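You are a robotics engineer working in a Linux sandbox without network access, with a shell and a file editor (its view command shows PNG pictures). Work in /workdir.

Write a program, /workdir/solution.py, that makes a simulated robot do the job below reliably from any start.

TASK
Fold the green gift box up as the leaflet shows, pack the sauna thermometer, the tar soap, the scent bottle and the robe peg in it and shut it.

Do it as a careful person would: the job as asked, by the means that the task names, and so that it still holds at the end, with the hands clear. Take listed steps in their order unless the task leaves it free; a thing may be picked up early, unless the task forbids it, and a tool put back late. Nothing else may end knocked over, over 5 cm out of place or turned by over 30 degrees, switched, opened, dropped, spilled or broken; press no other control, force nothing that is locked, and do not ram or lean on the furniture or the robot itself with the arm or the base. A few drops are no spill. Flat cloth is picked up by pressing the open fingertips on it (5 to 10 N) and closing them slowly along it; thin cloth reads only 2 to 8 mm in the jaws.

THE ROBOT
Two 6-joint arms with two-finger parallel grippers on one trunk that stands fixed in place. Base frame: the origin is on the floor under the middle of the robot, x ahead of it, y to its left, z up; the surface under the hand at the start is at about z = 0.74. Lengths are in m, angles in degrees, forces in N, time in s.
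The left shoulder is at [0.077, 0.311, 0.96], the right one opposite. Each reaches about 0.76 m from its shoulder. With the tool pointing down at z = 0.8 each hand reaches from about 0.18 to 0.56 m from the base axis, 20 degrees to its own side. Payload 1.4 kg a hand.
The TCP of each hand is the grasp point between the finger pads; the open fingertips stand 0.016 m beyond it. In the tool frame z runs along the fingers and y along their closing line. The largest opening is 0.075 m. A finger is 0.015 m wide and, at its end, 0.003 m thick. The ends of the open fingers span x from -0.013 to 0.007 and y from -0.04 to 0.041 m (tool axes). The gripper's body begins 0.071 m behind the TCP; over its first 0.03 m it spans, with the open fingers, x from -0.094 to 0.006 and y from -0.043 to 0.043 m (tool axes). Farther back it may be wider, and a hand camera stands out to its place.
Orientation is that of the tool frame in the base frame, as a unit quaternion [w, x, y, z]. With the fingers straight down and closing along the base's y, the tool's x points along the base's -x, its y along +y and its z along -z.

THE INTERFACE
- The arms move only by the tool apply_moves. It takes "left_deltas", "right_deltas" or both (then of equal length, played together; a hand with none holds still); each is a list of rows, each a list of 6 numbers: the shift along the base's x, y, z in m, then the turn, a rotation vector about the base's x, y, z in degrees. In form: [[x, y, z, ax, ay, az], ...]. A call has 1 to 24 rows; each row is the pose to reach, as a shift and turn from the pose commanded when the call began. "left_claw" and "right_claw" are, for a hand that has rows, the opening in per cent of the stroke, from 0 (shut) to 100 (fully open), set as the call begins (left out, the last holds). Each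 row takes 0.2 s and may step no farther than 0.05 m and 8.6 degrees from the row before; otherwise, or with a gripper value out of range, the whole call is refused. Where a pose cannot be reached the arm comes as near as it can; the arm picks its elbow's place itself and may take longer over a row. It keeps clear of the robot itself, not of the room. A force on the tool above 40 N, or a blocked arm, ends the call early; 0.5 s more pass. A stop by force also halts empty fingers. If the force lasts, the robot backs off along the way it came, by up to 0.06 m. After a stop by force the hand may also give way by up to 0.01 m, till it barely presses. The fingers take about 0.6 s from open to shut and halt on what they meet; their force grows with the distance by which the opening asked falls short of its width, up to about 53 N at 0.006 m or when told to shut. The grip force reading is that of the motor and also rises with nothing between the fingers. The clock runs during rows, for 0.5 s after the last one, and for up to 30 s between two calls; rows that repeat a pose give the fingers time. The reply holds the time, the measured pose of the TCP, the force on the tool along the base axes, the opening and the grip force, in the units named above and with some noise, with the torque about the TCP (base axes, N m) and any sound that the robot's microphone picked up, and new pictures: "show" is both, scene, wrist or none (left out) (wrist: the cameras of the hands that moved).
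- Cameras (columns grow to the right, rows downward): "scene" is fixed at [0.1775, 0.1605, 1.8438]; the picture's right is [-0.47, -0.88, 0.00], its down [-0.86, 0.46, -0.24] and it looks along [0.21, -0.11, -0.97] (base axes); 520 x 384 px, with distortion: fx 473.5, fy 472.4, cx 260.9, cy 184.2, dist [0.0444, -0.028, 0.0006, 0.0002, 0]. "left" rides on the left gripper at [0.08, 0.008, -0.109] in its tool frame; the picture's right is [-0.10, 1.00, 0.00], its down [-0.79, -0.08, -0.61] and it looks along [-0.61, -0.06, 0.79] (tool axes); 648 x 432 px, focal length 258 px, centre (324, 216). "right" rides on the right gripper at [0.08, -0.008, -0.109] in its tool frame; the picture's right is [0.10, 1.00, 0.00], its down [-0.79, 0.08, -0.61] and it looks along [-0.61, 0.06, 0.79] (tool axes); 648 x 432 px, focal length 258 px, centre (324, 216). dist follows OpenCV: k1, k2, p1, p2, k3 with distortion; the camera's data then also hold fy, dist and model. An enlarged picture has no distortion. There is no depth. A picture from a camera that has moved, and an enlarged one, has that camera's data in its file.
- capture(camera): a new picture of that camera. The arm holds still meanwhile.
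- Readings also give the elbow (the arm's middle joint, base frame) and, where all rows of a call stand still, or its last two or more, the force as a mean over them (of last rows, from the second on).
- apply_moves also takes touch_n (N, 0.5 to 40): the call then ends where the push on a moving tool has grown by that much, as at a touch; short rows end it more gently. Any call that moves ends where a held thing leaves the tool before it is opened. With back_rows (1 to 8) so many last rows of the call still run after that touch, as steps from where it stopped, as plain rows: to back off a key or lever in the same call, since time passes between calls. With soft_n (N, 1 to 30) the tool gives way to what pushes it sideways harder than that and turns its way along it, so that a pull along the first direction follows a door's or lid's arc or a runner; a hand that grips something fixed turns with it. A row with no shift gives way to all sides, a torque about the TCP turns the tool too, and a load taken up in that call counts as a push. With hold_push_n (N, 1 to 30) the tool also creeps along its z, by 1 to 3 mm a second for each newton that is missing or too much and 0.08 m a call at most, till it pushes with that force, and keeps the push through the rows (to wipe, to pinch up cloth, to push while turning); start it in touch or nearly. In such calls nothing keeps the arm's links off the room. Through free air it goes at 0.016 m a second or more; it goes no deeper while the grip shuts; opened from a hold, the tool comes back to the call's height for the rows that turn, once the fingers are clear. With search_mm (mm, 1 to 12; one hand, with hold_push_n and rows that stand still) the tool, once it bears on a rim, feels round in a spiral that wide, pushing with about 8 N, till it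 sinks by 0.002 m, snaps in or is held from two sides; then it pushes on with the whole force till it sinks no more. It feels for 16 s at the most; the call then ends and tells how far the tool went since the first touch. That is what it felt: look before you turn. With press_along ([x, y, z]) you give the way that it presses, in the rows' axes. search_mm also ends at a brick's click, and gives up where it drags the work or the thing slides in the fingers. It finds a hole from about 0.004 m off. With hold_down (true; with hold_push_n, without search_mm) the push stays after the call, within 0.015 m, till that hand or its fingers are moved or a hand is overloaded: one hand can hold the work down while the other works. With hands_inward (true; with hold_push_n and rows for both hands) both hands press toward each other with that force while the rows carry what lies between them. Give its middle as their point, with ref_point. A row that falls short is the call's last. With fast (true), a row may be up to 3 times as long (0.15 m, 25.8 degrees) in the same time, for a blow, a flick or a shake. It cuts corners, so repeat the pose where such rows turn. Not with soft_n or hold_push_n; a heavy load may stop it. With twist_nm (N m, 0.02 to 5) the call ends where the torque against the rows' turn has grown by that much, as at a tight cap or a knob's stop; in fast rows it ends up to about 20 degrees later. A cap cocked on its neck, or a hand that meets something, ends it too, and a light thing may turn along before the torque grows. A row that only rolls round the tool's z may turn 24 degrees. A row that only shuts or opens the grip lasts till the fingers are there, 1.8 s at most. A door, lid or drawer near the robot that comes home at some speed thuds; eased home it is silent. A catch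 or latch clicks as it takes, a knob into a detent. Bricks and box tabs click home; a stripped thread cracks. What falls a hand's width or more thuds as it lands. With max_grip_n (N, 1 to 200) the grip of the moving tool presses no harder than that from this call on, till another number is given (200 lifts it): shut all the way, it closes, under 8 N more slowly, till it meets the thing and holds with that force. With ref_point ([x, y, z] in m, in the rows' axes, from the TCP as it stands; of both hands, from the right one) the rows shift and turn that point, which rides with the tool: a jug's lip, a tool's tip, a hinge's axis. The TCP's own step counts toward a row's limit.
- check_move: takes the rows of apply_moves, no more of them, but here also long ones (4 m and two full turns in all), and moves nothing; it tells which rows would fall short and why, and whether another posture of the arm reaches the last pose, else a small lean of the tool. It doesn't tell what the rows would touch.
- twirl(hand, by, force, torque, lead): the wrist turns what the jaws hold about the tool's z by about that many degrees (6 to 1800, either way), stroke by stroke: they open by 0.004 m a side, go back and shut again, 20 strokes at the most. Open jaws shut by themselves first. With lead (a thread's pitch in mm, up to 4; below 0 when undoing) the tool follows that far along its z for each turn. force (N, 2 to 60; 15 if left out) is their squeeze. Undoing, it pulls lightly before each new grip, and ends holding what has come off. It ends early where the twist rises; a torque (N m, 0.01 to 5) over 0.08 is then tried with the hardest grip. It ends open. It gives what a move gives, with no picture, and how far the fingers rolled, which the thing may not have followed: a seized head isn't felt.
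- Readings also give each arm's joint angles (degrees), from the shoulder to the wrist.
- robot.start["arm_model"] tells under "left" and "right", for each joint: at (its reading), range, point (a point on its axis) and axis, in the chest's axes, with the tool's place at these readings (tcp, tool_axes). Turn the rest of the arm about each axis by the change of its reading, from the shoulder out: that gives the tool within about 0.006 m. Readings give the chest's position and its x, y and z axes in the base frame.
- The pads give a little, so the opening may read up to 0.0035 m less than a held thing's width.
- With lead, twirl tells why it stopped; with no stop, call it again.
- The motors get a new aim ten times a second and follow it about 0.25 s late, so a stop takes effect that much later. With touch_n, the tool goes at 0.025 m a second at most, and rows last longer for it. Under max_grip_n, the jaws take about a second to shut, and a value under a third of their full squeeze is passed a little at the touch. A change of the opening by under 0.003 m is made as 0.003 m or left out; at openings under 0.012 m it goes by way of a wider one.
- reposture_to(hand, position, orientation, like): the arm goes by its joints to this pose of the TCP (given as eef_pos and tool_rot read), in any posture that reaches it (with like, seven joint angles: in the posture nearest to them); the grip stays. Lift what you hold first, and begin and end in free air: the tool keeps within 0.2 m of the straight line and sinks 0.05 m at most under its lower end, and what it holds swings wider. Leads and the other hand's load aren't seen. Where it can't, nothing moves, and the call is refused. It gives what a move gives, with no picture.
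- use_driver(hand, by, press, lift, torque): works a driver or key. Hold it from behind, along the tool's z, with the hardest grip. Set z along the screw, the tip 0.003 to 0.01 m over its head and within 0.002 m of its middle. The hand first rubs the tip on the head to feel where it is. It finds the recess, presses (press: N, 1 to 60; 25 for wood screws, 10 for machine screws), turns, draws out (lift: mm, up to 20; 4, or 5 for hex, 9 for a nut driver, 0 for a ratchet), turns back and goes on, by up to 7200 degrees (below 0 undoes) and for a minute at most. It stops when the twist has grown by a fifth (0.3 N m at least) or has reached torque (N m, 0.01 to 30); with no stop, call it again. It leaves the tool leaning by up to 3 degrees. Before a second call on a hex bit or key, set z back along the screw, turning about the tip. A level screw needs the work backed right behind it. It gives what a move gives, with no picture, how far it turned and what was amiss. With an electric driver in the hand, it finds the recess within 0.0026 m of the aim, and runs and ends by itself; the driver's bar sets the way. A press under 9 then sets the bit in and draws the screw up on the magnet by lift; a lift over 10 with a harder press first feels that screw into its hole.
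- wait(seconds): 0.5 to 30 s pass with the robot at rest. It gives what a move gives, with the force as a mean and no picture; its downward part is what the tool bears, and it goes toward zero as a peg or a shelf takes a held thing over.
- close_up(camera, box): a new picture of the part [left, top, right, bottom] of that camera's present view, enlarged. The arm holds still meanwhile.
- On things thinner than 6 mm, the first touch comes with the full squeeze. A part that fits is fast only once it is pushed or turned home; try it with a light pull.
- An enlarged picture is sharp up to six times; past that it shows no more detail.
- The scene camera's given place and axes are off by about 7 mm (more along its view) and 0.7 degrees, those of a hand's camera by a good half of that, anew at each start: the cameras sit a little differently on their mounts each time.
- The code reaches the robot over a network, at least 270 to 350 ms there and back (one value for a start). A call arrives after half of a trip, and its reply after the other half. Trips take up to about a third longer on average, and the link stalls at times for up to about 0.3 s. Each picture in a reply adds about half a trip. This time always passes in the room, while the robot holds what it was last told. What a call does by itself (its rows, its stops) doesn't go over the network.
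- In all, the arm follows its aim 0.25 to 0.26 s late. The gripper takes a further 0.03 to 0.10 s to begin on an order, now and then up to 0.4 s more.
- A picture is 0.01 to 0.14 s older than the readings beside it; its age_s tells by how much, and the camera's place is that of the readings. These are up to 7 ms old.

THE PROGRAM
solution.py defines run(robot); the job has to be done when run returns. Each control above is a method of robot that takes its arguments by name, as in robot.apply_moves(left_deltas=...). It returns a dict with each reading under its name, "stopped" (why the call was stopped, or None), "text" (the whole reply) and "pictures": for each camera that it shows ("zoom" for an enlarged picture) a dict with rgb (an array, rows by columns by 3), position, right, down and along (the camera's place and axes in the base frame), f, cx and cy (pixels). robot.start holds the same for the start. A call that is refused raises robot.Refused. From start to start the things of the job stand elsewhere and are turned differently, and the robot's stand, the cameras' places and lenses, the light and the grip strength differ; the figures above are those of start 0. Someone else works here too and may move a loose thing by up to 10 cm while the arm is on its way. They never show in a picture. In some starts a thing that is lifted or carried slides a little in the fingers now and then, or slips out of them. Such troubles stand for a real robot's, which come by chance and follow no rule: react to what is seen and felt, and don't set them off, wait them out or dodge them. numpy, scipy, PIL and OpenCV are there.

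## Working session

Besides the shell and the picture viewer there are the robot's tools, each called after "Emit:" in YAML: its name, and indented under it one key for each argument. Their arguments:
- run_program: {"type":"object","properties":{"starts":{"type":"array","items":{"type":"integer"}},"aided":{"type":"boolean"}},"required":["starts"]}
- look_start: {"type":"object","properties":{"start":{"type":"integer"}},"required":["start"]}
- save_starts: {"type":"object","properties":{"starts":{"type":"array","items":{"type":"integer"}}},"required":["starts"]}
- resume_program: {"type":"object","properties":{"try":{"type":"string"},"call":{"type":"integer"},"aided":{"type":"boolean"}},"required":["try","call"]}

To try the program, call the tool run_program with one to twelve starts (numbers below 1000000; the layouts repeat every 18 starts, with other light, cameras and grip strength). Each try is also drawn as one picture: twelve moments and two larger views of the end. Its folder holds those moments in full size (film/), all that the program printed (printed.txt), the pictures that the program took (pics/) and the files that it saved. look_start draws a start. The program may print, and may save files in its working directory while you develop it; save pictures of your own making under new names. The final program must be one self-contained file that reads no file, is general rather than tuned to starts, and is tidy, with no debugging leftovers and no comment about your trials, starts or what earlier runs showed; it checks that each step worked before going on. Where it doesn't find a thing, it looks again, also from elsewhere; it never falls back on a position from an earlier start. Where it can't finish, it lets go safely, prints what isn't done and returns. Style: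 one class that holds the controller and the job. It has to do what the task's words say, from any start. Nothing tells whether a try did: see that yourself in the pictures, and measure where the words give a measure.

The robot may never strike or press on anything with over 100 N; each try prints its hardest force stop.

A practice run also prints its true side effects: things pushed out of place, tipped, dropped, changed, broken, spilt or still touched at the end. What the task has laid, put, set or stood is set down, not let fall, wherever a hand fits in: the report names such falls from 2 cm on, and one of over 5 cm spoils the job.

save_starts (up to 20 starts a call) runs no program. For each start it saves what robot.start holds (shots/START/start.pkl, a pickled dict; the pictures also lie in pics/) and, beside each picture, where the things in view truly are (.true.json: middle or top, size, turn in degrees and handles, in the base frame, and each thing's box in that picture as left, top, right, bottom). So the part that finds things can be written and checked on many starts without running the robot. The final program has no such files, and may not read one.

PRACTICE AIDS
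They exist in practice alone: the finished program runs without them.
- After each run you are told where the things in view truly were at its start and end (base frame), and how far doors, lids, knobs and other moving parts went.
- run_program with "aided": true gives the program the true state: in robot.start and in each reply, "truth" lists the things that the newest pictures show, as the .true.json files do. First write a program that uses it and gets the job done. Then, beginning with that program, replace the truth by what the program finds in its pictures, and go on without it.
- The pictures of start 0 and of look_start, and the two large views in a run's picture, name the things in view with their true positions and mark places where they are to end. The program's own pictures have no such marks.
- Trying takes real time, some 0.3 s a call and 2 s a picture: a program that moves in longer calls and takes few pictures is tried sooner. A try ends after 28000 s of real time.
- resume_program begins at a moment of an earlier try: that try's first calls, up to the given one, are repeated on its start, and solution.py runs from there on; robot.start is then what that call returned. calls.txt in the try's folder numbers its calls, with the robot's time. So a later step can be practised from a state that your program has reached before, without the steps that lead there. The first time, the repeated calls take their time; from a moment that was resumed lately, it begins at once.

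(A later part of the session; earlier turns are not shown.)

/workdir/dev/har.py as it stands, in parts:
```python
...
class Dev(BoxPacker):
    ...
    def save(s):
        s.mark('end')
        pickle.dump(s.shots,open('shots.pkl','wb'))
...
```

Emit:
run_program:
  starts: [436,437,438,440,441,442,443,444,445,446]

```text
start 436: the program ran to its end; ended at 1344 s after 575 calls; force stops 0; side effects: none; picture: runs/154_start436/film.png
truly, at the start (base frame, m): green gift box middle [0.392, -0.123, 0.741], turned 171.0 degrees; sauna thermometer middle [0.467, 0.199, 0.752], turned -40.0 degrees; green gift box inside top [0.392, -0.125, 0.743], turned 171.0 degrees; tar soap middle [0.35, 0.219, 0.752], turned 15.0 degrees; scent bottle middle [0.566, -0.317, 0.752], turned 102.0 degrees; robe peg middle [0.469, -0.534, 0.755], turned 0.0 degrees; green gift box right front ear middle [0.284, 0.002, 0.741], turned to -0.0 degrees (shut 90.0, open 0.0); green gift box right side middle [0.268, -0.104, 0.741], turned to 0.0 degrees (shut 90.0, open 0.0); green gift box wall top middle [0.412, 0.008, 0.741], turned to -0.0 degrees (shut 90.0, open 0.0); green gift box inner wall middle [0.416, 0.035, 0.741], turned to -0.0 degrees (shut 90.0, open 0.0); green gift box front wall middle [0.408, -0.019, 0.741], turned to -0.0 degrees (shut 90.0, open 0.0); green gift box back wall middle [0.376, -0.228, 0.741], turned to -0.0 degrees (shut 90.0, open 0.0); green gift box right back ear middle [0.252, -0.208, 0.741], turned to 0.0 degrees (shut 90.0, open 0.0); green gift box right lid wing middle [0.246, -0.313, 0.741], turned to 0.0 degrees (shut 90.0, open 0.0); green gift box lid middle [0.361, -0.327, 0.741], turned to 0.0 degrees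 (shut 90.0, open 0.0); green gift box lid flap middle [0.347, -0.422, 0.741], turned to 0.0 degrees (shut 90.0, open 0.0)
truly, at the end (base frame, m): green gift box middle [0.353, 0.019, 0.741], turned -176.0 degrees; green gift box wall top middle [0.348, 0.097, 0.789], turned to 94.4 degrees (shut 90.0, open 0.0); green gift box front wall middle [0.348, 0.101, 0.766], turned to 89.4 degrees (shut 90.0, open 0.0); green gift box back wall middle [0.359, -0.063, 0.766], turned to 87.6 degrees (shut 90.0, open 0.0); green gift box inner wall middle [0.348, 0.094, 0.765], turned to 84.8 degrees (shut 90.0, open 0.0); green gift box lid flap middle [0.348, 0.089, 0.763], turned to 84.8 degrees (shut 90.0, open 0.0); green gift box left back ear middle [0.432, -0.054, 0.765], turned to 89.5 degrees (shut 90.0, open 0.0); green gift box lid middle [0.354, 0.012, 0.786], turned to 94.9 degrees (shut 90.0, open 0.0)
truly, parts that move: green gift box right front ear turns from 90 (shut) to 0 (open) degrees: -0 at the start, -76.7 to 163.1 on the way, 89.6 at the end; green gift box right side turns from 90 (shut) to 0 (open) degrees: 0 at the start, 0 to 160.4 on the way, 91.2 at the end; green gift box wall top turns from 90 (shut) to 0 (open) degrees: -0 at the start, -0.3 to 98 on the way, 94.4 at the end; green gift box inner wall turns from 90 (shut) to 0 (open) degrees: -0 at the start, -0.4 to 110.9 on the way, 84.8 at the end; green gift box front wall turns from 90 (shut) to 0 (open) degrees: -0 at the start, -1.2 to 90.6 on the way, 89.4 at the end; green gift box back wall turns from 90 (shut) to 0 (open) degrees: -0 at the start, -1.4 to 90.5 on the way, 87.6 at the end; green gift box right back ear turns from 90 (shut) to 0 (open) degrees: 0 at the start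, -76.7 to 160.4 on the way, 89.5 at the end; green gift box right lid wing turns from 90 (shut) to 0 (open) degrees: 0 at the start, 0 to 163.5 on the way, 94.1 at the end

start 437: the program ran to its end; ended at 1291 s after 552 calls; force stops 1, the hardest at 40 N; side effects: none; picture: runs/154_start437/film.png
truly, at the start (base frame, m): green gift box middle [0.439, 0.141, 0.741], turned 165.0 degrees; sauna thermometer middle [0.452, 0.487, 0.752], turned 131.0 degrees; green gift box inside top [0.438, 0.139, 0.743], turned 165.0 degrees; tar soap middle [0.349, 0.497, 0.752], turned -70.0 degrees; scent bottle middle [0.321, -0.305, 0.752], turned -9.0 degrees; robe peg middle [0.513, -0.332, 0.755], turned -39.0 degrees; green gift box right front ear middle [0.346, 0.278, 0.741], turned to -0.0 degrees (shut 90.0, open 0.0); green gift box wall top middle [0.474, 0.269, 0.741], turned to -0.0 degrees (shut 90.0, open 0.0); green gift box inner wall middle [0.481, 0.295, 0.741], turned to -0.0 degrees (shut 90.0, open 0.0); green gift box front wall middle [0.467, 0.243, 0.741], turned to -0.0 degrees (shut 90.0, open 0.0); green gift box right side middle [0.318, 0.174, 0.741], turned to 0.0 degrees (shut 90.0, open 0.0); green gift box right back ear middle [0.29, 0.073, 0.741], turned to 0.0 degrees (shut 90.0, open 0.0); green gift box left front ear middle [0.588, 0.211, 0.741], turned to -0.0 degrees (shut 90.0, open 0.0); green gift box back wall middle [0.411, 0.039, 0.741], turned to -0.0 degrees (shut 90.0, open 0.0); green gift box left side middle [0.56, 0.107, 0.741], turned to 0.0 degrees (shut 90.0, open 0.0); green gift box lid flap middle [0.358, -0.151, 0.741], turned to 0.0 degrees (shut 90.0, open 0.0)
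truly, at the end (base frame, m): green gift box middle [0.362, 0.004, 0.741], turned -180.0 degrees; green gift box inside top [0.362, 0.002, 0.743], turned -180.0 degrees; green gift box wall top middle [0.362, 0.083, 0.79], turned to 89.3 degrees (shut 90.0, open 0.0); green gift box front wall middle [0.362, 0.086, 0.766], turned to 89.5 degrees (shut 90.0, open 0.0); green gift box inner wall middle [0.362, 0.079, 0.766], turned to 91.3 degrees (shut 90.0, open 0.0); green gift box back wall middle [0.363, -0.079, 0.766], turned to 87.5 degrees (shut 90.0, open 0.0); green gift box lid flap middle [0.362, 0.075, 0.765], turned to 83.7 degrees (shut 90.0, open 0.0); green gift box left back ear middle [0.437, -0.074, 0.765], turned to 89.4 degrees (shut 90.0, open 0.0)
truly, parts that move: green gift box right front ear turns from 90 (shut) to 0 (open) degrees: -0 at the start, -76.2 to 162.1 on the way, 89.6 at the end; green gift box wall top turns from 90 (shut) to 0 (open) degrees: -0 at the start, -0.3 to 98 on the way, 89.3 at the end; green gift box inner wall turns from 90 (shut) to 0 (open) degrees: -0 at the start, -0.1 to 109.7 on the way, 91.3 at the end; green gift box front wall turns from 90 (shut) to 0 (open) degrees: -0 at the start, -1 to 90.6 on the way, 89.5 at the end; green gift box right side turns from 90 (shut) to 0 (open) degrees: 0 at the start, 0 to 160.2 on the way, 91.3 at the end; green gift box right back ear turns from 90 (shut) to 0 (open) degrees: 0 at the start, -76.1 to 161.6 on the way, 89.5 at the end; green gift box left front ear turns from 90 (shut) to 0 (open) degrees: -0 at the start, -73.1 to 161.6 on the way, 89.6 at the end; green gift box back wall turns from 90 (shut) to 0 (open) degrees: -0 at the start, -1.5 to 90.5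 on the way, 87.5 at the end
Trying again: stopped in row 2 (right hand): the force on the tool passed its limit at 40 N (the readings are from after the stop); the commanded pose is now the measured one

start 438: the program ran to its end; ended at 1366 s after 574 calls; force stops 0; side effects: none; picture: runs/154_start438/film.png
truly, at the start (base frame, m): green gift box middle [0.339, 0.028, 0.741], turned -161.0 degrees; sauna thermometer middle [0.472, 0.338, 0.752], turned 115.0 degrees; green gift box inside top [0.339, 0.026, 0.743], turned -161.0 degrees; tar soap middle [0.53, 0.205, 0.752], turned -64.0 degrees; scent bottle middle [0.543, -0.381, 0.752], turned 51.0 degrees; robe peg middle [0.35, -0.356, 0.755], turned -102.0 degrees; green gift box right lid wing middle [0.298, -0.208, 0.741], turned to 0.0 degrees (shut 90.0, open 0.0); green gift box left front ear middle [0.422, 0.17, 0.741], turned to -0.0 degrees (shut 90.0, open 0.0); green gift box wall top middle [0.295, 0.154, 0.741], turned to -0.0 degrees (shut 90.0, open 0.0); green gift box lid middle [0.406, -0.167, 0.741], turned to 0.0 degrees (shut 90.0, open 0.0); green gift box front wall middle [0.304, 0.128, 0.741], turned to -0.0 degrees (shut 90.0, open 0.0); green gift box inner wall middle [0.286, 0.179, 0.741], turned to -0.0 degrees (shut 90.0, open 0.0); green gift box lid flap middle [0.438, -0.258, 0.741], turned to 0.0 degrees (shut 90.0, open 0.0); green gift box right back ear middle [0.255, -0.113, 0.741], turned to 0.0 degrees (shut 90.0, open 0.0); green gift box back wall middle [0.373, -0.072, 0.741], turned to -0.0 degrees (shut 90.0, open 0.0); green gift box left side middle [0.457, 0.069, 0.741], turned to 0.0 degrees (shut 90.0, open 0.0)
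truly, at the end (base frame, m): green gift box middle [0.349, 0.004, 0.741], turned -180.0 degrees; green gift box inside top [0.349, 0.002, 0.743], turned -180.0 degrees; green gift box wall top middle [0.349, 0.083, 0.789], turned to 94.8 degrees (shut 90.0, open 0.0); green gift box front wall middle [0.349, 0.086, 0.766], turned to 89.4 degrees (shut 90.0, open 0.0); green gift box back wall middle [0.349, -0.078, 0.766], turned to 87.5 degrees (shut 90.0, open 0.0); green gift box inner wall middle [0.349, 0.079, 0.765], turned to 84.3 degrees (shut 90.0, open 0.0); green gift box lid flap middle [0.349, 0.074, 0.764], turned to 85.0 degrees (shut 90.0, open 0.0); green gift box left back ear middle [0.423, -0.074, 0.765], turned to 89.5 degrees (shut 90.0, open 0.0); green gift box lid middle [0.349, -0.003, 0.787], turned to 94.6 degrees (shut 90.0, open 0.0)
truly, parts that move: green gift box right lid wing turns from 90 (shut) to 0 (open) degrees: 0 at the start, 0 to 168.9 on the way, 97.2 at the end; green gift box left front ear turns from 90 (shut) to 0 (open) degrees: -0 at the start, -74.9 to 164.9 on the way, 89.6 at the end; green gift box wall top turns from 90 (shut) to 0 (open) degrees: -0 at the start, -0.3 to 97.5 on the way, 94.8 at the end; green gift box lid turns from 90 (shut) to 0 (open) degrees: 0 at the start, -0.4 to 94.9 on the way, 94.6 at the end; green gift box front wall turns from 90 (shut) to 0 (open) degrees: -0 at the start, -1.7 to 90.6 on the way, 89.4 at the end; green gift box inner wall turns from 90 (shut) to 0 (open) degrees: -0 at the start, -0 to 109.1 on the way, 84.3 at the end; green gift box lid flap turns from 90 (shut) to 0 (open) degrees: 0 at the start, 0 to 125.5 on the way, 85 at the end; green gift box right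 back ear turns from 90 (shut) to 0 (open) degrees: 0 at the start, -77.8 to 161.9 on the way, 89.5 at the end

start 440: the program ran to its end; ended at 1328 s after 561 calls; force stops 0; side effects: none; picture: runs/154_start440/film.png
truly, at the start (base frame, m): green gift box middle [0.41, 0.033, 0.741], turned -175.0 degrees; sauna thermometer middle [0.527, 0.305, 0.752], turned -162.0 degrees; green gift box inside top [0.41, 0.031, 0.743], turned -175.0 degrees; tar soap middle [0.351, 0.326, 0.752], turned 142.0 degrees; scent bottle middle [0.442, -0.377, 0.752], turned 161.0 degrees; robe peg middle [0.246, -0.259, 0.755], turned -102.0 degrees; green gift box right front ear middle [0.275, 0.129, 0.741], turned to -0.0 degrees (shut 90.0, open 0.0); green gift box front wall middle [0.4, 0.139, 0.741], turned to -0.0 degrees (shut 90.0, open 0.0); green gift box right side middle [0.285, 0.022, 0.741], turned to 0.0 degrees (shut 90.0, open 0.0); green gift box wall top middle [0.398, 0.166, 0.741], turned to -0.0 degrees (shut 90.0, open 0.0); green gift box inner wall middle [0.395, 0.193, 0.741], turned to -0.0 degrees (shut 90.0, open 0.0); green gift box right lid wing middle [0.314, -0.186, 0.741], turned to 0.0 degrees (shut 90.0, open 0.0); green gift box right back ear middle [0.294, -0.083, 0.741], turned to 0.0 degrees (shut 90.0, open 0.0); green gift box lid middle [0.428, -0.172, 0.741], turned to 0.0 degrees (shut 90.0, open 0.0); green gift box back wall middle [0.419, -0.072, 0.741], turned to -0.0 degrees (shut 90.0, open 0.0); green gift box lid flap middle [0.437, -0.268, 0.741], turned to 0.0 degrees (shut 90.0, open 0.0)
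truly, at the end (base frame, m): green gift box middle [0.338, 0.006, 0.741], turned -179.0 degrees; green gift box inside top [0.338, 0.004, 0.743], turned -179.0 degrees; green gift box wall top middle [0.337, 0.084, 0.789], turned to 93.3 degrees (shut 90.0, open 0.0); green gift box front wall middle [0.337, 0.088, 0.766], turned to 89.4 degrees (shut 90.0, open 0.0); green gift box back wall middle [0.339, -0.077, 0.766], turned to 87.5 degrees (shut 90.0, open 0.0); green gift box inner wall middle [0.337, 0.08, 0.766], turned to 85.8 degrees (shut 90.0, open 0.0); green gift box lid flap middle [0.337, 0.076, 0.764], turned to 85.0 degrees (shut 90.0, open 0.0); green gift box lid middle [0.338, -0.001, 0.787], turned to 94.6 degrees (shut 90.0, open 0.0)
truly, parts that move: green gift box right front ear turns from 90 (shut) to 0 (open) degrees: -0 at the start, -75.1 to 162.6 on the way, 89.6 at the end; green gift box front wall turns from 90 (shut) to 0 (open) degrees: -0 at the start, -0.6 to 90.6 on the way, 89.4 at the end; green gift box right side turns from 90 (shut) to 0 (open) degrees: 0 at the start, 0 to 159.9 on the way, 91.4 at the end; green gift box wall top turns from 90 (shut) to 0 (open) degrees: -0 at the start, -0.3 to 96.5 on the way, 93.3 at the end; green gift box inner wall turns from 90 (shut) to 0 (open) degrees: -0 at the start, -0.2 to 111.2 on the way, 85.8 at the end; green gift box right lid wing turns from 90 (shut) to 0 (open) degrees: 0 at the start, 0 to 166.8 on the way, 95.8 at the end; green gift box right back ear turns from 90 (shut) to 0 (open) degrees: 0 at the start, -75.1 to 162.4 on the way, 89.5 at the end; green gift box lid turns from 90 (shut) to 0 (open) degrees: 0 at the start, -0.3 to 94.9 on the way, 94.6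 at the end

start 441: the program ran to its end; ended at 1311 s after 566 calls; force stops 0; side effects: none; picture: runs/154_start441/film.png
truly, at the start (base frame, m): green gift box middle [0.319, -0.081, 0.741], turned -179.0 degrees; sauna thermometer middle [0.419, 0.393, 0.752], turned -154.0 degrees; green gift box inside top [0.319, -0.083, 0.743], turned -179.0 degrees; tar soap middle [0.307, 0.306, 0.752], turned -5.0 degrees; scent bottle middle [0.532, -0.308, 0.752], turned -69.0 degrees; robe peg middle [0.352, -0.49, 0.755], turned -126.0 degrees; green gift box inner wall middle [0.315, 0.079, 0.741], turned to 0.0 degrees (shut 90.0, open 0.0); green gift box wall top middle [0.316, 0.052, 0.741], turned to -0.0 degrees (shut 90.0, open 0.0); green gift box front wall middle [0.317, 0.025, 0.741], turned to -0.0 degrees (shut 90.0, open 0.0); green gift box right front ear middle [0.191, 0.023, 0.741], turned to -0.0 degrees (shut 90.0, open 0.0); green gift box lid flap middle [0.327, -0.383, 0.741], turned to 0.0 degrees (shut 90.0, open 0.0); green gift box right side middle [0.194, -0.084, 0.741], turned to 0.0 degrees (shut 90.0, open 0.0); green gift box left front ear middle [0.442, 0.029, 0.741], turned to -0.0 degrees (shut 90.0, open 0.0); green gift box lid middle [0.325, -0.287, 0.741], turned to 0.0 degrees (shut 90.0, open 0.0); green gift box right lid wing middle [0.209, -0.293, 0.741], turned to 0.0 degrees (shut 90.0, open 0.0); green gift box left side middle [0.445, -0.078, 0.741], turned to 0.0 degrees (shut 90.0, open 0.0)
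truly, at the end (base frame, m): green gift box middle [0.342, 0.0, 0.741], turned -179.0 degrees; green gift box inside top [0.342, -0.001, 0.743], turned -179.0 degrees; green gift box wall top middle [0.341, 0.079, 0.789], turned to 94.0 degrees (shut 90.0, open 0.0); green gift box front wall middle [0.341, 0.082, 0.766], turned to 89.4 degrees (shut 90.0, open 0.0); green gift box back wall middle [0.343, -0.082, 0.766], turned to 87.6 degrees (shut 90.0, open 0.0); green gift box inner wall middle [0.341, 0.075, 0.765], turned to 85.1 degrees (shut 90.0, open 0.0); green gift box lid flap middle [0.341, 0.071, 0.763], turned to 84.8 degrees (shut 90.0, open 0.0); green gift box lid middle [0.342, -0.007, 0.786], turned to 94.9 degrees (shut 90.0, open 0.0)
truly, parts that move: green gift box inner wall turns from 90 (shut) to 0 (open) degrees: 0 at the start, -0.9 to 111.3 on the way, 85.1 at the end; green gift box wall top turns from 90 (shut) to 0 (open) degrees: -0 at the start, -0.3 to 97.1 on the way, 94 at the end; green gift box front wall turns from 90 (shut) to 0 (open) degrees: -0 at the start, -1 to 90.7 on the way, 89.4 at the end; green gift box right front ear turns from 90 (shut) to 0 (open) degrees: -0 at the start, -78.1 to 161.2 on the way, 89.6 at the end; green gift box lid flap turns from 90 (shut) to 0 (open) degrees: 0 at the start, 0 to 123.3 on the way, 84.8 at the end; green gift box right side turns from 90 (shut) to 0 (open) degrees: 0 at the start, 0 to 160.7 on the way, 89.9 at the end; green gift box left front ear turns from 90 (shut) to 0 (open) degrees: -0 at the start, -75.5 to 164.9 on the way, 89.6 at the end; green gift box lid turns from 90 (shut) to 0 (open) degrees: 0 at the start, -0.4 to 94.9 on the way, 94.9 at the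 end

start 442: the program ran to its end; ended at 1278 s after 550 calls; force stops 0; side effects: none; picture: runs/154_start442/film.png
truly, at the start (base frame, m): green gift box middle [0.371, -0.048, 0.741], turned -178.0 degrees; sauna thermometer middle [0.454, 0.31, 0.752], turned 174.0 degrees; green gift box inside top [0.371, -0.05, 0.743], turned -178.0 degrees; tar soap middle [0.556, 0.216, 0.752], turned -146.0 degrees; scent bottle middle [0.398, -0.431, 0.752], turned -150.0 degrees; robe peg middle [0.629, -0.374, 0.755], turned -124.0 degrees; green gift box wall top middle [0.366, 0.085, 0.741], turned to -0.0 degrees (shut 90.0, open 0.0); green gift box inner wall middle [0.365, 0.112, 0.741], turned to -0.0 degrees (shut 90.0, open 0.0); green gift box front wall middle [0.367, 0.058, 0.741], turned to -0.0 degrees (shut 90.0, open 0.0); green gift box lid middle [0.378, -0.254, 0.741], turned to 0.0 degrees (shut 90.0, open 0.0); green gift box back wall middle [0.375, -0.154, 0.741], turned to -0.0 degrees (shut 90.0, open 0.0); green gift box right front ear middle [0.241, 0.055, 0.741], turned to -0.0 degrees (shut 90.0, open 0.0); green gift box right lid wing middle [0.263, -0.262, 0.741], turned to 0.0 degrees (shut 90.0, open 0.0); green gift box right back ear middle [0.249, -0.158, 0.741], turned to 0.0 degrees (shut 90.0, open 0.0); green gift box lid flap middle [0.382, -0.35, 0.741], turned to 0.0 degrees (shut 90.0, open 0.0); green gift box left lid wing middle [0.494, -0.253, 0.741], turned to 0.0 degrees (shut 90.0, open 0.0)
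truly, at the end (base frame, m): green gift box middle [0.358, 0.005, 0.741], turned -179.0 degrees; green gift box inside top [0.358, 0.004, 0.743], turned -179.0 degrees; green gift box wall top middle [0.358, 0.084, 0.79], turned to 88.7 degrees (shut 90.0, open 0.0); green gift box front wall middle [0.357, 0.087, 0.766], turned to 89.5 degrees (shut 90.0, open 0.0); green gift box back wall middle [0.359, -0.077, 0.766], turned to 87.5 degrees (shut 90.0, open 0.0); green gift box inner wall middle [0.358, 0.081, 0.766], turned to 91.8 degrees (shut 90.0, open 0.0); green gift box lid flap middle [0.358, 0.076, 0.765], turned to 83.9 degrees (shut 90.0, open 0.0); green gift box lid middle [0.358, -0.002, 0.787], turned to 94.2 degrees (shut 90.0, open 0.0)
truly, parts that move: green gift box wall top turns from 90 (shut) to 0 (open) degrees: -0 at the start, -0.3 to 98.1 on the way, 88.7 at the end; green gift box inner wall turns from 90 (shut) to 0 (open) degrees: -0 at the start, -0.2 to 109.1 on the way, 91.8 at the end; green gift box front wall turns from 90 (shut) to 0 (open) degrees: -0 at the start, -1.3 to 90.6 on the way, 89.5 at the end; green gift box lid turns from 90 (shut) to 0 (open) degrees: 0 at the start, -0.4 to 94.9 on the way, 94.2 at the end; green gift box back wall turns from 90 (shut) to 0 (open) degrees: -0 at the start, -1.4 to 90.6 on the way, 87.5 at the end; green gift box right front ear turns from 90 (shut) to 0 (open) degrees: -0 at the start, -77.4 to 161.2 on the way, 89.6 at the end; green gift box right lid wing turns from 90 (shut) to 0 (open) degrees: 0 at the start, 0 to 168.6 on the way, 96.3 at the end; green gift box right back ear turns from 90 (shut) to 0 (open) degrees: 0 at the start, -77.4 to 163.5 on the way,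 89.5 at the end

start 443: the program ran to its end; ended at 1348 s after 567 calls; force stops 0; side effects: none; picture: runs/154_start443/film.png
truly, at the start (base frame, m): green gift box middle [0.365, -0.073, 0.741], turned 163.0 degrees; sauna thermometer middle [0.505, 0.329, 0.752], turned 37.0 degrees; green gift box inside top [0.364, -0.075, 0.743], turned 163.0 degrees; tar soap middle [0.295, 0.256, 0.752], turned -58.0 degrees; scent bottle middle [0.448, -0.431, 0.752], turned -119.0 degrees; robe peg middle [0.493, -0.339, 0.755], turned 128.0 degrees; green gift box back wall middle [0.334, -0.174, 0.741], turned to -0.0 degrees (shut 90.0, open 0.0); green gift box lid middle [0.306, -0.271, 0.741], turned to 0.0 degrees (shut 90.0, open 0.0); green gift box right front ear middle [0.275, 0.066, 0.741], turned to -0.0 degrees (shut 90.0, open 0.0); green gift box left back ear middle [0.455, -0.209, 0.741], turned to 0.0 degrees (shut 90.0, open 0.0); green gift box left lid wing middle [0.416, -0.306, 0.741], turned to 0.0 degrees (shut 90.0, open 0.0); green gift box right back ear middle [0.214, -0.138, 0.741], turned to 0.0 degrees (shut 90.0, open 0.0); green gift box right lid wing middle [0.194, -0.241, 0.741], turned to 0.0 degrees (shut 90.0, open 0.0); green gift box right side middle [0.244, -0.037, 0.741], turned to 0.0 degrees (shut 90.0, open 0.0); green gift box lid flap middle [0.278, -0.363, 0.741], turned to 0.0 degrees (shut 90.0, open 0.0); green gift box front wall middle [0.395, 0.029, 0.741], turned to -0.0 degrees (shut 90.0, open 0.0)
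truly, at the end (base frame, m): green gift box middle [0.342, 0.007, 0.741], turned -179.0 degrees; green gift box inside top [0.342, 0.006, 0.743], turned -179.0 degrees; green gift box wall top middle [0.34, 0.086, 0.79], turned to 88.8 degrees (shut 90.0, open 0.0); green gift box front wall middle [0.34, 0.089, 0.766], turned to 89.5 degrees (shut 90.0, open 0.0); green gift box back wall middle [0.344, -0.075, 0.766], turned to 87.5 degrees (shut 90.0, open 0.0); green gift box inner wall middle [0.34, 0.083, 0.766], turned to 91.7 degrees (shut 90.0, open 0.0); green gift box lid flap middle [0.34, 0.078, 0.764], turned to 83.5 degrees (shut 90.0, open 0.0); green gift box lid middle [0.342, 0.0, 0.787], turned to 94.6 degrees (shut 90.0, open 0.0)
truly, parts that move: green gift box back wall turns from 90 (shut) to 0 (open) degrees: -0 at the start, -1.5 to 90.5 on the way, 87.5 at the end; green gift box lid turns from 90 (shut) to 0 (open) degrees: 0 at the start, -0.4 to 94.9 on the way, 94.6 at the end; green gift box right front ear turns from 90 (shut) to 0 (open) degrees: -0 at the start, -77.3 to 160.2 on the way, 89.6 at the end; green gift box left back ear turns from 90 (shut) to 0 (open) degrees: 0 at the start, -75.7 to 157.1 on the way, 89.5 at the end; green gift box left lid wing turns from 90 (shut) to 0 (open) degrees: 0 at the start, 0 to 172 on the way, 98.4 at the end; green gift box right back ear turns from 90 (shut) to 0 (open) degrees: 0 at the start, -77.3 to 162 on the way, 89.5 at the end; green gift box right lid wing turns from 90 (shut) to 0 (open) degrees: 0 at the start, 0 to 166.4 on the way, 95.4 at the end; green gift box right side turns from 90 (shut) to 0 (open) degrees: 0 at the start, 0 to 160.5 on the way, 91.4 at the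 end

start 444: the program ran to its end; ended at 1308 s after 546 calls; force stops 0; side effects: none; picture: runs/154_start444/film.png
truly, at the start (base frame, m): green gift box middle [0.404, 0.191, 0.741], turned -172.0 degrees; sauna thermometer middle [0.599, 0.398, 0.752], turned 109.0 degrees; green gift box inside top [0.404, 0.189, 0.743], turned -172.0 degrees; tar soap middle [0.409, 0.433, 0.752], turned -102.0 degrees; scent bottle middle [0.44, -0.223, 0.752], turned 104.0 degrees; robe peg middle [0.558, -0.327, 0.755], turned 171.0 degrees; green gift box right lid wing middle [0.318, -0.033, 0.741], turned to 0.0 degrees (shut 90.0, open 0.0); green gift box right back ear middle [0.294, 0.069, 0.741], turned to 0.0 degrees (shut 90.0, open 0.0); green gift box lid middle [0.432, -0.014, 0.741], turned to 0.0 degrees (shut 90.0, open 0.0); green gift box lid flap middle [0.445, -0.109, 0.741], turned to 0.0 degrees (shut 90.0, open 0.0); green gift box back wall middle [0.419, 0.086, 0.741], turned to -0.0 degrees (shut 90.0, open 0.0); green gift box right side middle [0.28, 0.174, 0.741], turned to 0.0 degrees (shut 90.0, open 0.0); green gift box inner wall middle [0.383, 0.349, 0.741], turned to -0.0 degrees (shut 90.0, open 0.0); green gift box right front ear middle [0.265, 0.28, 0.741], turned to -0.0 degrees (shut 90.0, open 0.0); green gift box wall top middle [0.386, 0.323, 0.741], turned to -0.0 degrees (shut 90.0, open 0.0); green gift box left lid wing middle [0.547, -0.001, 0.741], turned to 0.0 degrees (shut 90.0, open 0.0)
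truly, at the end (base frame, m): green gift box wall top middle [0.367, 0.078, 0.79], turned to 88.9 degrees (shut 90.0, open 0.0); green gift box front wall middle [0.367, 0.081, 0.766], turned to 89.5 degrees (shut 90.0, open 0.0); green gift box back wall middle [0.367, -0.083, 0.766], turned to 87.5 degrees (shut 90.0, open 0.0); green gift box inner wall middle [0.367, 0.074, 0.766], turned to 91.6 degrees (shut 90.0, open 0.0); green gift box lid flap middle [0.367, 0.07, 0.764], turned to 83.6 degrees (shut 90.0, open 0.0); green gift box lid middle [0.367, -0.008, 0.787], turned to 94.5 degrees (shut 90.0, open 0.0)
truly, parts that move: green gift box right lid wing turns from 90 (shut) to 0 (open) degrees: 0 at the start, 0 to 160.8 on the way, 92.8 at the end; green gift box right back ear turns from 90 (shut) to 0 (open) degrees: 0 at the start, -73.1 to 161.3 on the way, 89.5 at the end; green gift box lid turns from 90 (shut) to 0 (open) degrees: 0 at the start, -0.4 to 94.9 on the way, 94.5 at the end; green gift box lid flap turns from 90 (shut) to 0 (open) degrees: 0 at the start, 0 to 119.7 on the way, 83.6 at the end; green gift box back wall turns from 90 (shut) to 0 (open) degrees: -0 at the start, -1.5 to 90.5 on the way, 87.5 at the end; green gift box right side turns from 90 (shut) to 0 (open) degrees: 0 at the start, 0 to 159.3 on the way, 91.4 at the end; green gift box inner wall turns from 90 (shut) to 0 (open) degrees: -0 at the start, -0.1 to 108.9 on the way, 91.6 at the end; green gift box right front ear turns from 90 (shut) to 0 (open) degrees: -0 at the start, -73.1 to 161.1 on the way, 89.6 at the end

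start 445: the program ran to its end; ended at 1445 s after 625 calls; force stops 0; side effects: none; picture: runs/154_start445/film.png
truly, at the start (base frame, m): green gift box middle [0.316, -0.011, 0.741], turned 172.0 degrees; sauna thermometer middle [0.388, 0.331, 0.752], turned 103.0 degrees; green gift box inside top [0.316, -0.013, 0.743], turned 172.0 degrees; tar soap middle [0.252, 0.268, 0.752], turned -169.0 degrees; scent bottle middle [0.36, -0.403, 0.752], turned -164.0 degrees; robe peg middle [0.615, -0.389, 0.755], turned 8.0 degrees; green gift box wall top middle [0.335, 0.12, 0.741], turned to -0.0 degrees (shut 90.0, open 0.0); green gift box inner wall middle [0.339, 0.147, 0.741], turned to -0.0 degrees (shut 90.0, open 0.0); green gift box front wall middle [0.332, 0.093, 0.741], turned to -0.0 degrees (shut 90.0, open 0.0); green gift box left lid wing middle [0.401, -0.235, 0.741], turned to 0.0 degrees (shut 90.0, open 0.0); green gift box left back ear middle [0.426, -0.134, 0.741], turned to 0.0 degrees (shut 90.0, open 0.0); green gift box lid middle [0.287, -0.216, 0.741], turned to 0.0 degrees (shut 90.0, open 0.0); green gift box right front ear middle [0.208, 0.113, 0.741], turned to -0.0 degrees (shut 90.0, open 0.0); green gift box back wall middle [0.301, -0.116, 0.741], turned to -0.0 degrees (shut 90.0, open 0.0); green gift box left front ear middle [0.456, 0.077, 0.741], turned to -0.0 degrees (shut 90.0, open 0.0); green gift box lid flap middle [0.273, -0.311, 0.741], turned to 0.0 degrees (shut 90.0, open 0.0)
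truly, at the end (base frame, m): green gift box middle [0.348, 0.002, 0.741], turned -180.0 degrees; green gift box inside top [0.348, 0.0, 0.743], turned -180.0 degrees; green gift box wall top middle [0.348, 0.081, 0.789], turned to 92.9 degrees (shut 90.0, open 0.0); green gift box front wall middle [0.348, 0.084, 0.766], turned to 89.4 degrees (shut 90.0, open 0.0); green gift box back wall middle [0.349, -0.081, 0.766], turned to 87.6 degrees (shut 90.0, open 0.0); green gift box inner wall middle [0.348, 0.077, 0.766], turned to 86.3 degrees (shut 90.0, open 0.0); green gift box lid flap middle [0.348, 0.072, 0.764], turned to 84.9 degrees (shut 90.0, open 0.0); green gift box lid middle [0.348, -0.005, 0.786], turned to 94.7 degrees (shut 90.0, open 0.0)
truly, parts that move: green gift box wall top turns from 90 (shut) to 0 (open) degrees: -0 at the start, -0.3 to 97.7 on the way, 92.9 at the end; green gift box inner wall turns from 90 (shut) to 0 (open) degrees: -0 at the start, -0 to 109.4 on the way, 86.3 at the end; green gift box front wall turns from 90 (shut) to 0 (open) degrees: -0 at the start, -0.6 to 90.6 on the way, 89.4 at the end; green gift box left lid wing turns from 90 (shut) to 0 (open) degrees: 0 at the start, 0 to 167.8 on the way, 96.1 at the end; green gift box left back ear turns from 90 (shut) to 0 (open) degrees: 0 at the start, -74.4 to 158.1 on the way, 89.5 at the end; green gift box lid turns from 90 (shut) to 0 (open) degrees: 0 at the start, -0.7 to 94.9 on the way, 94.7 at the end; green gift box right front ear turns from 90 (shut) to 0 (open) degrees: -0 at the start, -77.6 to 161.2 on the way, 89.6 at the end; green gift box back wall turns from 90 (shut) to 0 (open) degrees: -0 at the start, -1.4 to 90.5 on the way, 87.6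 at the end
Trying again: stopped in row 3 (left hand): the held thing left the tool; the commanded pose is now the measured one
Trying again: stopped in row 5 (left hand): the held thing left the tool; the commanded pose is now the measured one

start 446: the program ran to its end; ended at 1335 s after 553 calls; force stops 0; side effects: none; picture: runs/154_start446/film.png
truly, at the start (base frame, m): green gift box middle [0.365, -0.029, 0.741], turned -174.0 degrees; sauna thermometer middle [0.694, 0.162, 0.752], turned 120.0 degrees; green gift box inside top [0.365, -0.031, 0.743], turned -174.0 degrees; tar soap middle [0.257, 0.306, 0.752], turned -16.0 degrees; scent bottle middle [0.486, -0.429, 0.752], turned 154.0 degrees; robe peg middle [0.285, -0.439, 0.755], turned 101.0 degrees; green gift box right front ear middle [0.229, 0.064, 0.742], turned to 0.0 degrees (shut 90.0, open 0.0); green gift box front wall middle [0.354, 0.076, 0.742], turned to 0.0 degrees (shut 90.0, open 0.0); green gift box wall top middle [0.351, 0.103, 0.742], turned to 0.0 degrees (shut 90.0, open 0.0); green gift box right side middle [0.24, -0.042, 0.741], turned to 0.0 degrees (shut 90.0, open 0.0); green gift box inner wall middle [0.348, 0.13, 0.742], turned to 0.0 degrees (shut 90.0, open 0.0); green gift box right lid wing middle [0.272, -0.25, 0.741], turned to 0.0 degrees (shut 90.0, open 0.0); green gift box lid middle [0.386, -0.234, 0.742], turned to -0.0 degrees (shut 90.0, open 0.0); green gift box right back ear middle [0.251, -0.147, 0.741], turned to 0.0 degrees (shut 90.0, open 0.0); green gift box back wall middle [0.376, -0.134, 0.741], turned to 0.0 degrees (shut 90.0, open 0.0); green gift box lid flap middle [0.396, -0.33, 0.742], turned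 to 0.0 degrees (shut 90.0, open 0.0)
truly, at the end (base frame, m): green gift box middle [0.348, 0.002, 0.741], turned 180.0 degrees; green gift box inside top [0.348, 0.0, 0.743], turned 180.0 degrees; green gift box wall top middle [0.348, 0.08, 0.79], turned to 89.2 degrees (shut 90.0, open 0.0); green gift box front wall middle [0.348, 0.084, 0.766], turned to 89.5 degrees (shut 90.0, open 0.0); green gift box back wall middle [0.348, -0.081, 0.766], turned to 87.5 degrees (shut 90.0, open 0.0); green gift box inner wall middle [0.348, 0.077, 0.766], turned to 91.3 degrees (shut 90.0, open 0.0); green gift box lid flap middle [0.348, 0.073, 0.765], turned to 83.7 degrees (shut 90.0, open 0.0); green gift box lid middle [0.348, -0.005, 0.787], turned to 94.4 degrees (shut 90.0, open 0.0)
truly, parts that move: green gift box right front ear turns from 90 (shut) to 0 (open) degrees: 0 at the start, -77.1 to 157.9 on the way, 89.6 at the end; green gift box front wall turns from 90 (shut) to 0 (open) degrees: 0 at the start, -1.1 to 90.6 on the way, 89.5 at the end; green gift box wall top turns from 90 (shut) to 0 (open) degrees: 0 at the start, -0.3 to 97.2 on the way, 89.2 at the end; green gift box right side turns from 90 (shut) to 0 (open) degrees: 0 at the start, 0 to 160.5 on the way, 91.5 at the end; green gift box inner wall turns from 90 (shut) to 0 (open) degrees: 0 at the start, -0.3 to 108.7 on the way, 91.3 at the end; green gift box right lid wing turns from 90 (shut) to 0 (open) degrees: 0 at the start, 0 to 167.2 on the way, 95.8 at the end; green gift box lid turns from 90 (shut) to 0 (open) degrees: -0 at the start, -0.4 to 94.9 on the way, 94.4 at the end; green gift box right back ear turns from 90 (shut) to 0 (open) degrees: 0 at the start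, -77.1 to 165.1 on the way, 89.5 at the end
```

```bash
cd /workdir && cat tools/endpics && python3 tools/endpics 154 && python3 -c "
from PIL import Image
m=Image.open('/tmp/m.png'); print(m.size)
m.thumbnail((1800,1800)); m.save('/tmp/m2.png')"; for d in runs/154_*; do echo "$d: $(cat $d/printed.txt | head -5)"; done
```

```text
#!/usr/bin/env python3
"""endpics RUN: for each start, the last look into the packed box and the last look at the shut box"""
import sys,glob,os,cv2,numpy as np
rows=[]
for d in sorted(glob.glob(f'/workdir/runs/{sys.argv[1]}_*')):
    p=sorted(glob.glob(d+'/pics/*.png'),key=lambda f:int(os.path.basename(f).split('_')[0]))
    a,b=(cv2.imread(p[i]) for i in (int(sys.argv[2]) if len(sys.argv)>2 else -10,-3))
    im=np.hstack([cv2.resize(a[:340,100:550],(318,240)),cv2.resize(b[:340,100:550],(318,240))]); im=np.uint8((im/255)**.75*255)
    cv2.putText(im,d[-3:],(4,20),0,.7,(0,255,255),2); rows.append(im)
if len(rows)%2: rows.append(rows[0]*0)
cv2.imwrite('/tmp/m.png',np.vstack([np.hstack(rows[i:i+2]) for i in range(0,len(rows),2)]))
(1272, 1200)
runs/154_start436: 
runs/154_start437: Trying again: stopped in row 2 (right hand): the force on the tool passed its limit at 40 N (the readings are from after the stop); the commanded pose is now the measured one
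runs/154_start438: 
runs/154_start440: 
runs/154_start441: 
runs/154_start442: 
runs/154_start443: 
runs/154_start444: 
runs/154_start445: Trying again: stopped in row 3 (left hand): the held thing left the tool; the commanded pose is now the measured one
Trying again: stopped in row 5 (left hand): the held thing left the tool; the commanded pose is now the measured one
runs/154_start446: 
```

View /tmp/m2.png

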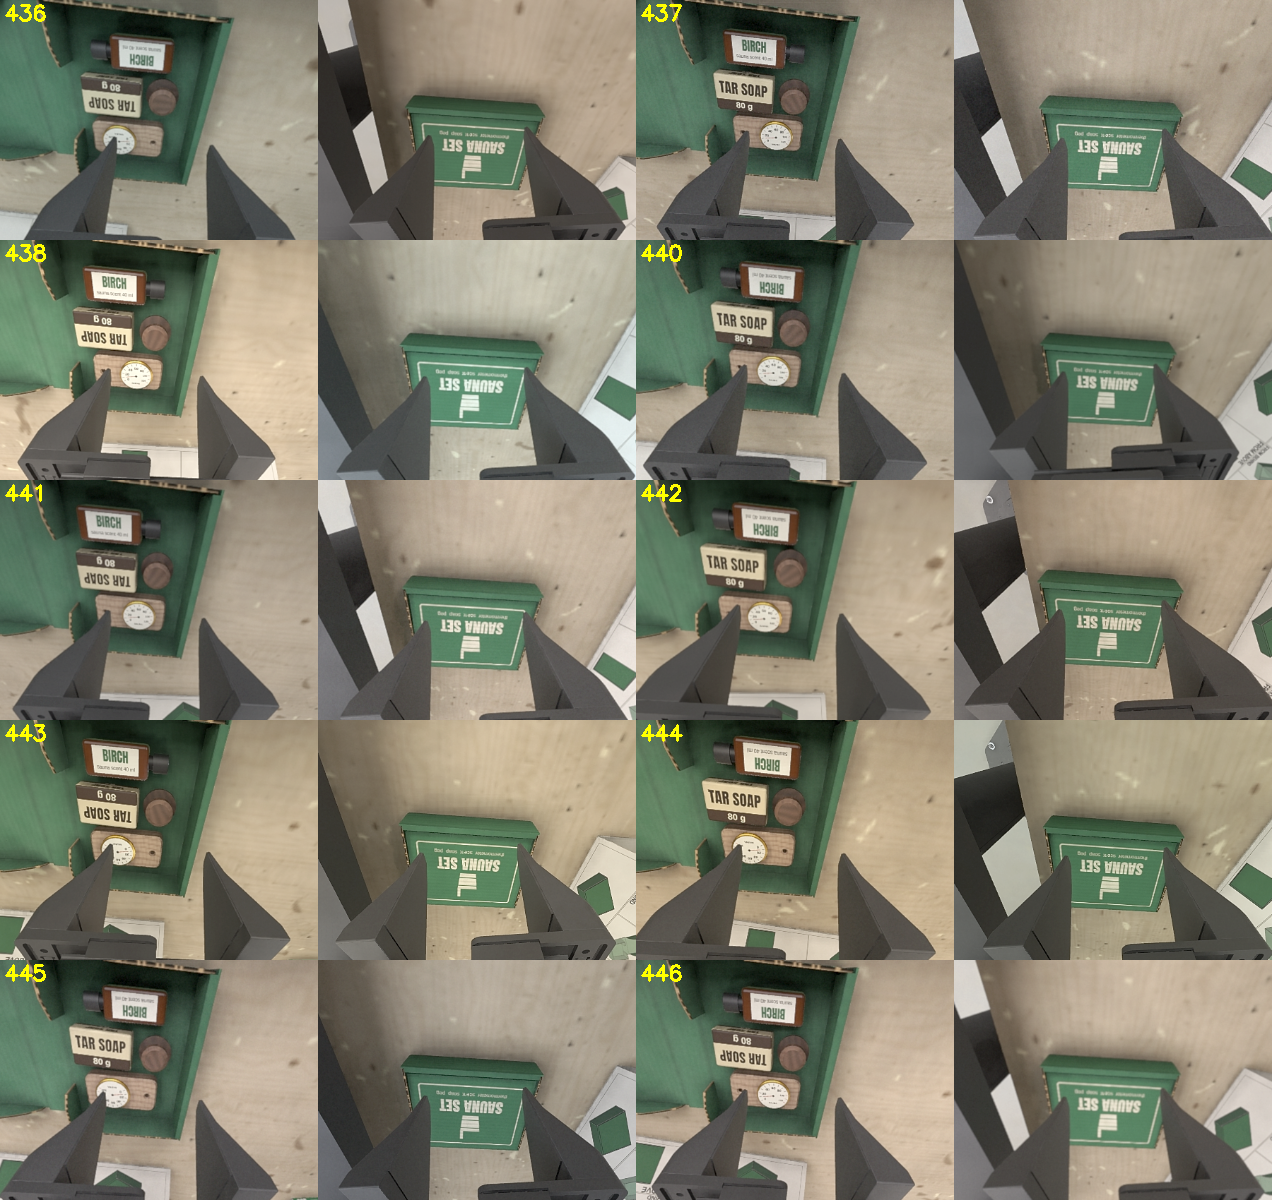

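```bash
cd /workdir && cmp solution.py bak/solution_run154.py && echo same; for s in 437 445; do echo == $s; grep -n -i -E "stop|left the tool" runs/154_start$s/calls.txt | grep -v -i touch | cut -c1-220 | head; ls runs/154_start$s/pics | wc -l; done; head -c 600 runs/154_start445/calls.txt; echo; grep -n -i -E "open\(|pickle|truth|imwrite|debug|start [0-9]|run [0-9]|trial|TODO|import " solution.py; grep -n "^class \|^def run\|print(" solution.py
```

```text
same
== 437
332
== 445
372
1 3.6 s apply_moves
2 4.0 s capture
3 4.4 s capture
4 7.2 s apply_moves
5 7.6 s capture
6 8.0 s capture
7 11.8 s apply_moves
8 12.2 s capture
9 12.6 s capture
10 15.5 s apply_moves
11 15.8 s capture
12 16.2 s capture
13 21.1 s apply_moves
14 21.5 s capture
15 22.0 s capture
16 30.8 s apply_moves
17 36.5 s apply_moves
18 36.8 s close_up
19 40.6 s apply_moves
20 40.9 s capture
21 44.9 s apply_moves
22 48.5 s apply_moves
23 48.7 s capture
24 52.5 s apply_moves
25 52.9 s capture
26 55.9 s apply_moves
27 56.2 s capture
28 59.1 s apply_moves
29 59.4 s capture
30 62.2 s apply_moves
31 62.5 s capture

8:from collections import namedtuple
9:from contextlib import suppress
10:from functools import cache, partial
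11:from itertools import chain, cycle, product, repeat, starmap
12:from types import SimpleNamespace
14:import cv2
15:import numpy as np
16:from scipy import ndimage
17:from scipy.optimize import least_squares
390:class Unfinished(Exception):
394:class BoxPacker:
878:        blank = cv2.dilate(self.footprint(self.first_box, {}), np.ones((7, 7)))
888:    def footprint(box, angles, names=PANELS):
913:            mask = self.footprint(on_table(*GRID[125, 200, :2], yaw), {})[35:216, 110:291]
1341:        room = np.minimum(self.room, ndimage.distance_transform_edt(1 - self.footprint(self.box, self.angles)) * CELL)
1519:        used = sum(self.footprint(blend(start, end, part), angles) for part in (.25, .5, .75, 1)
2000:        print('Trying again:', trouble)
2058:            print(f'The job is not finished: {trouble}. Still to do: {"; ".join(steps)}.')
2061:def run(robot):
```

View /workdir/runs/154_start445/film.png

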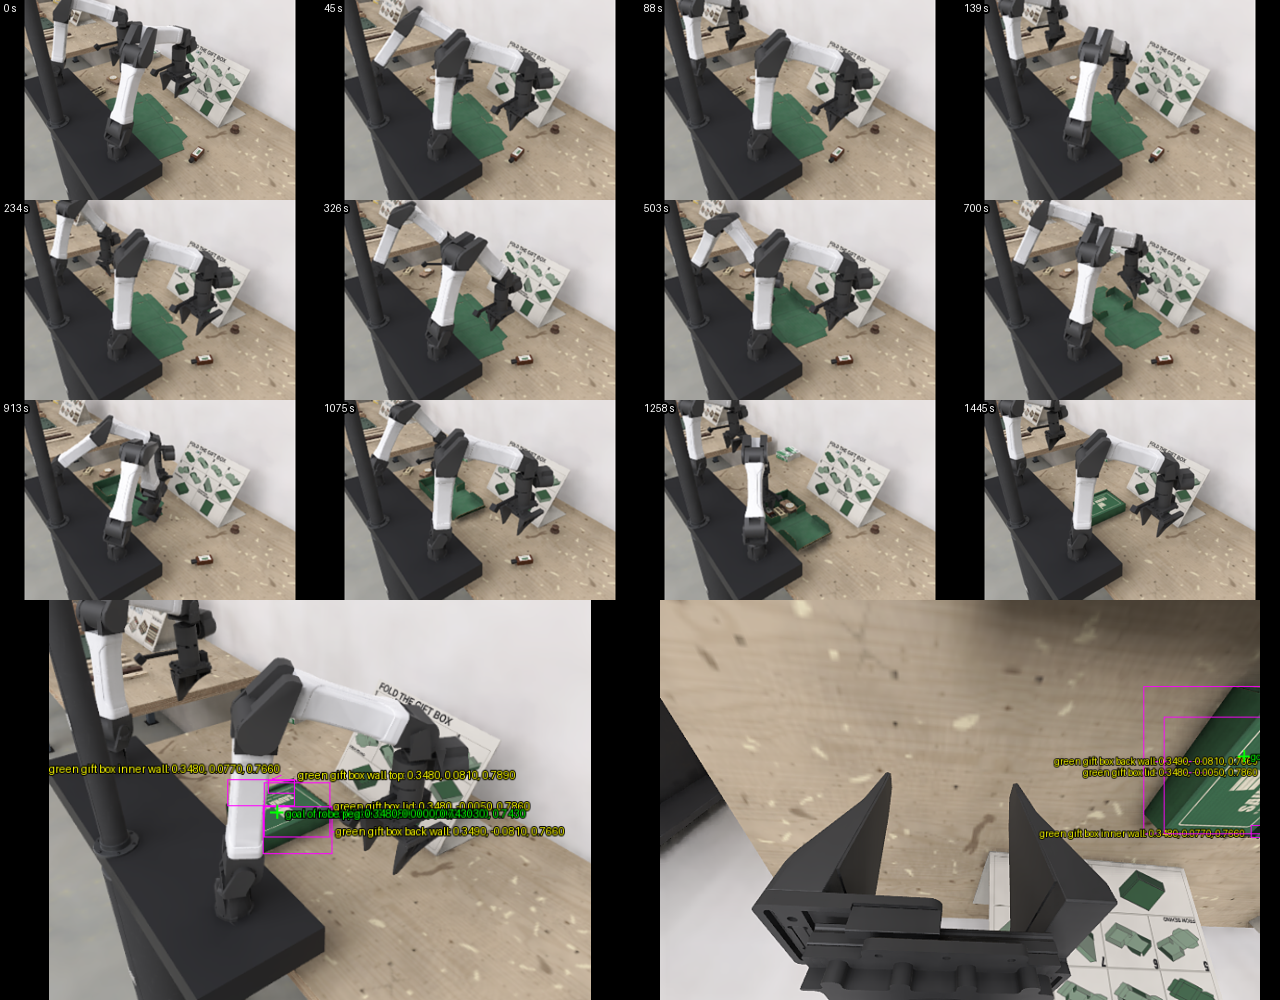

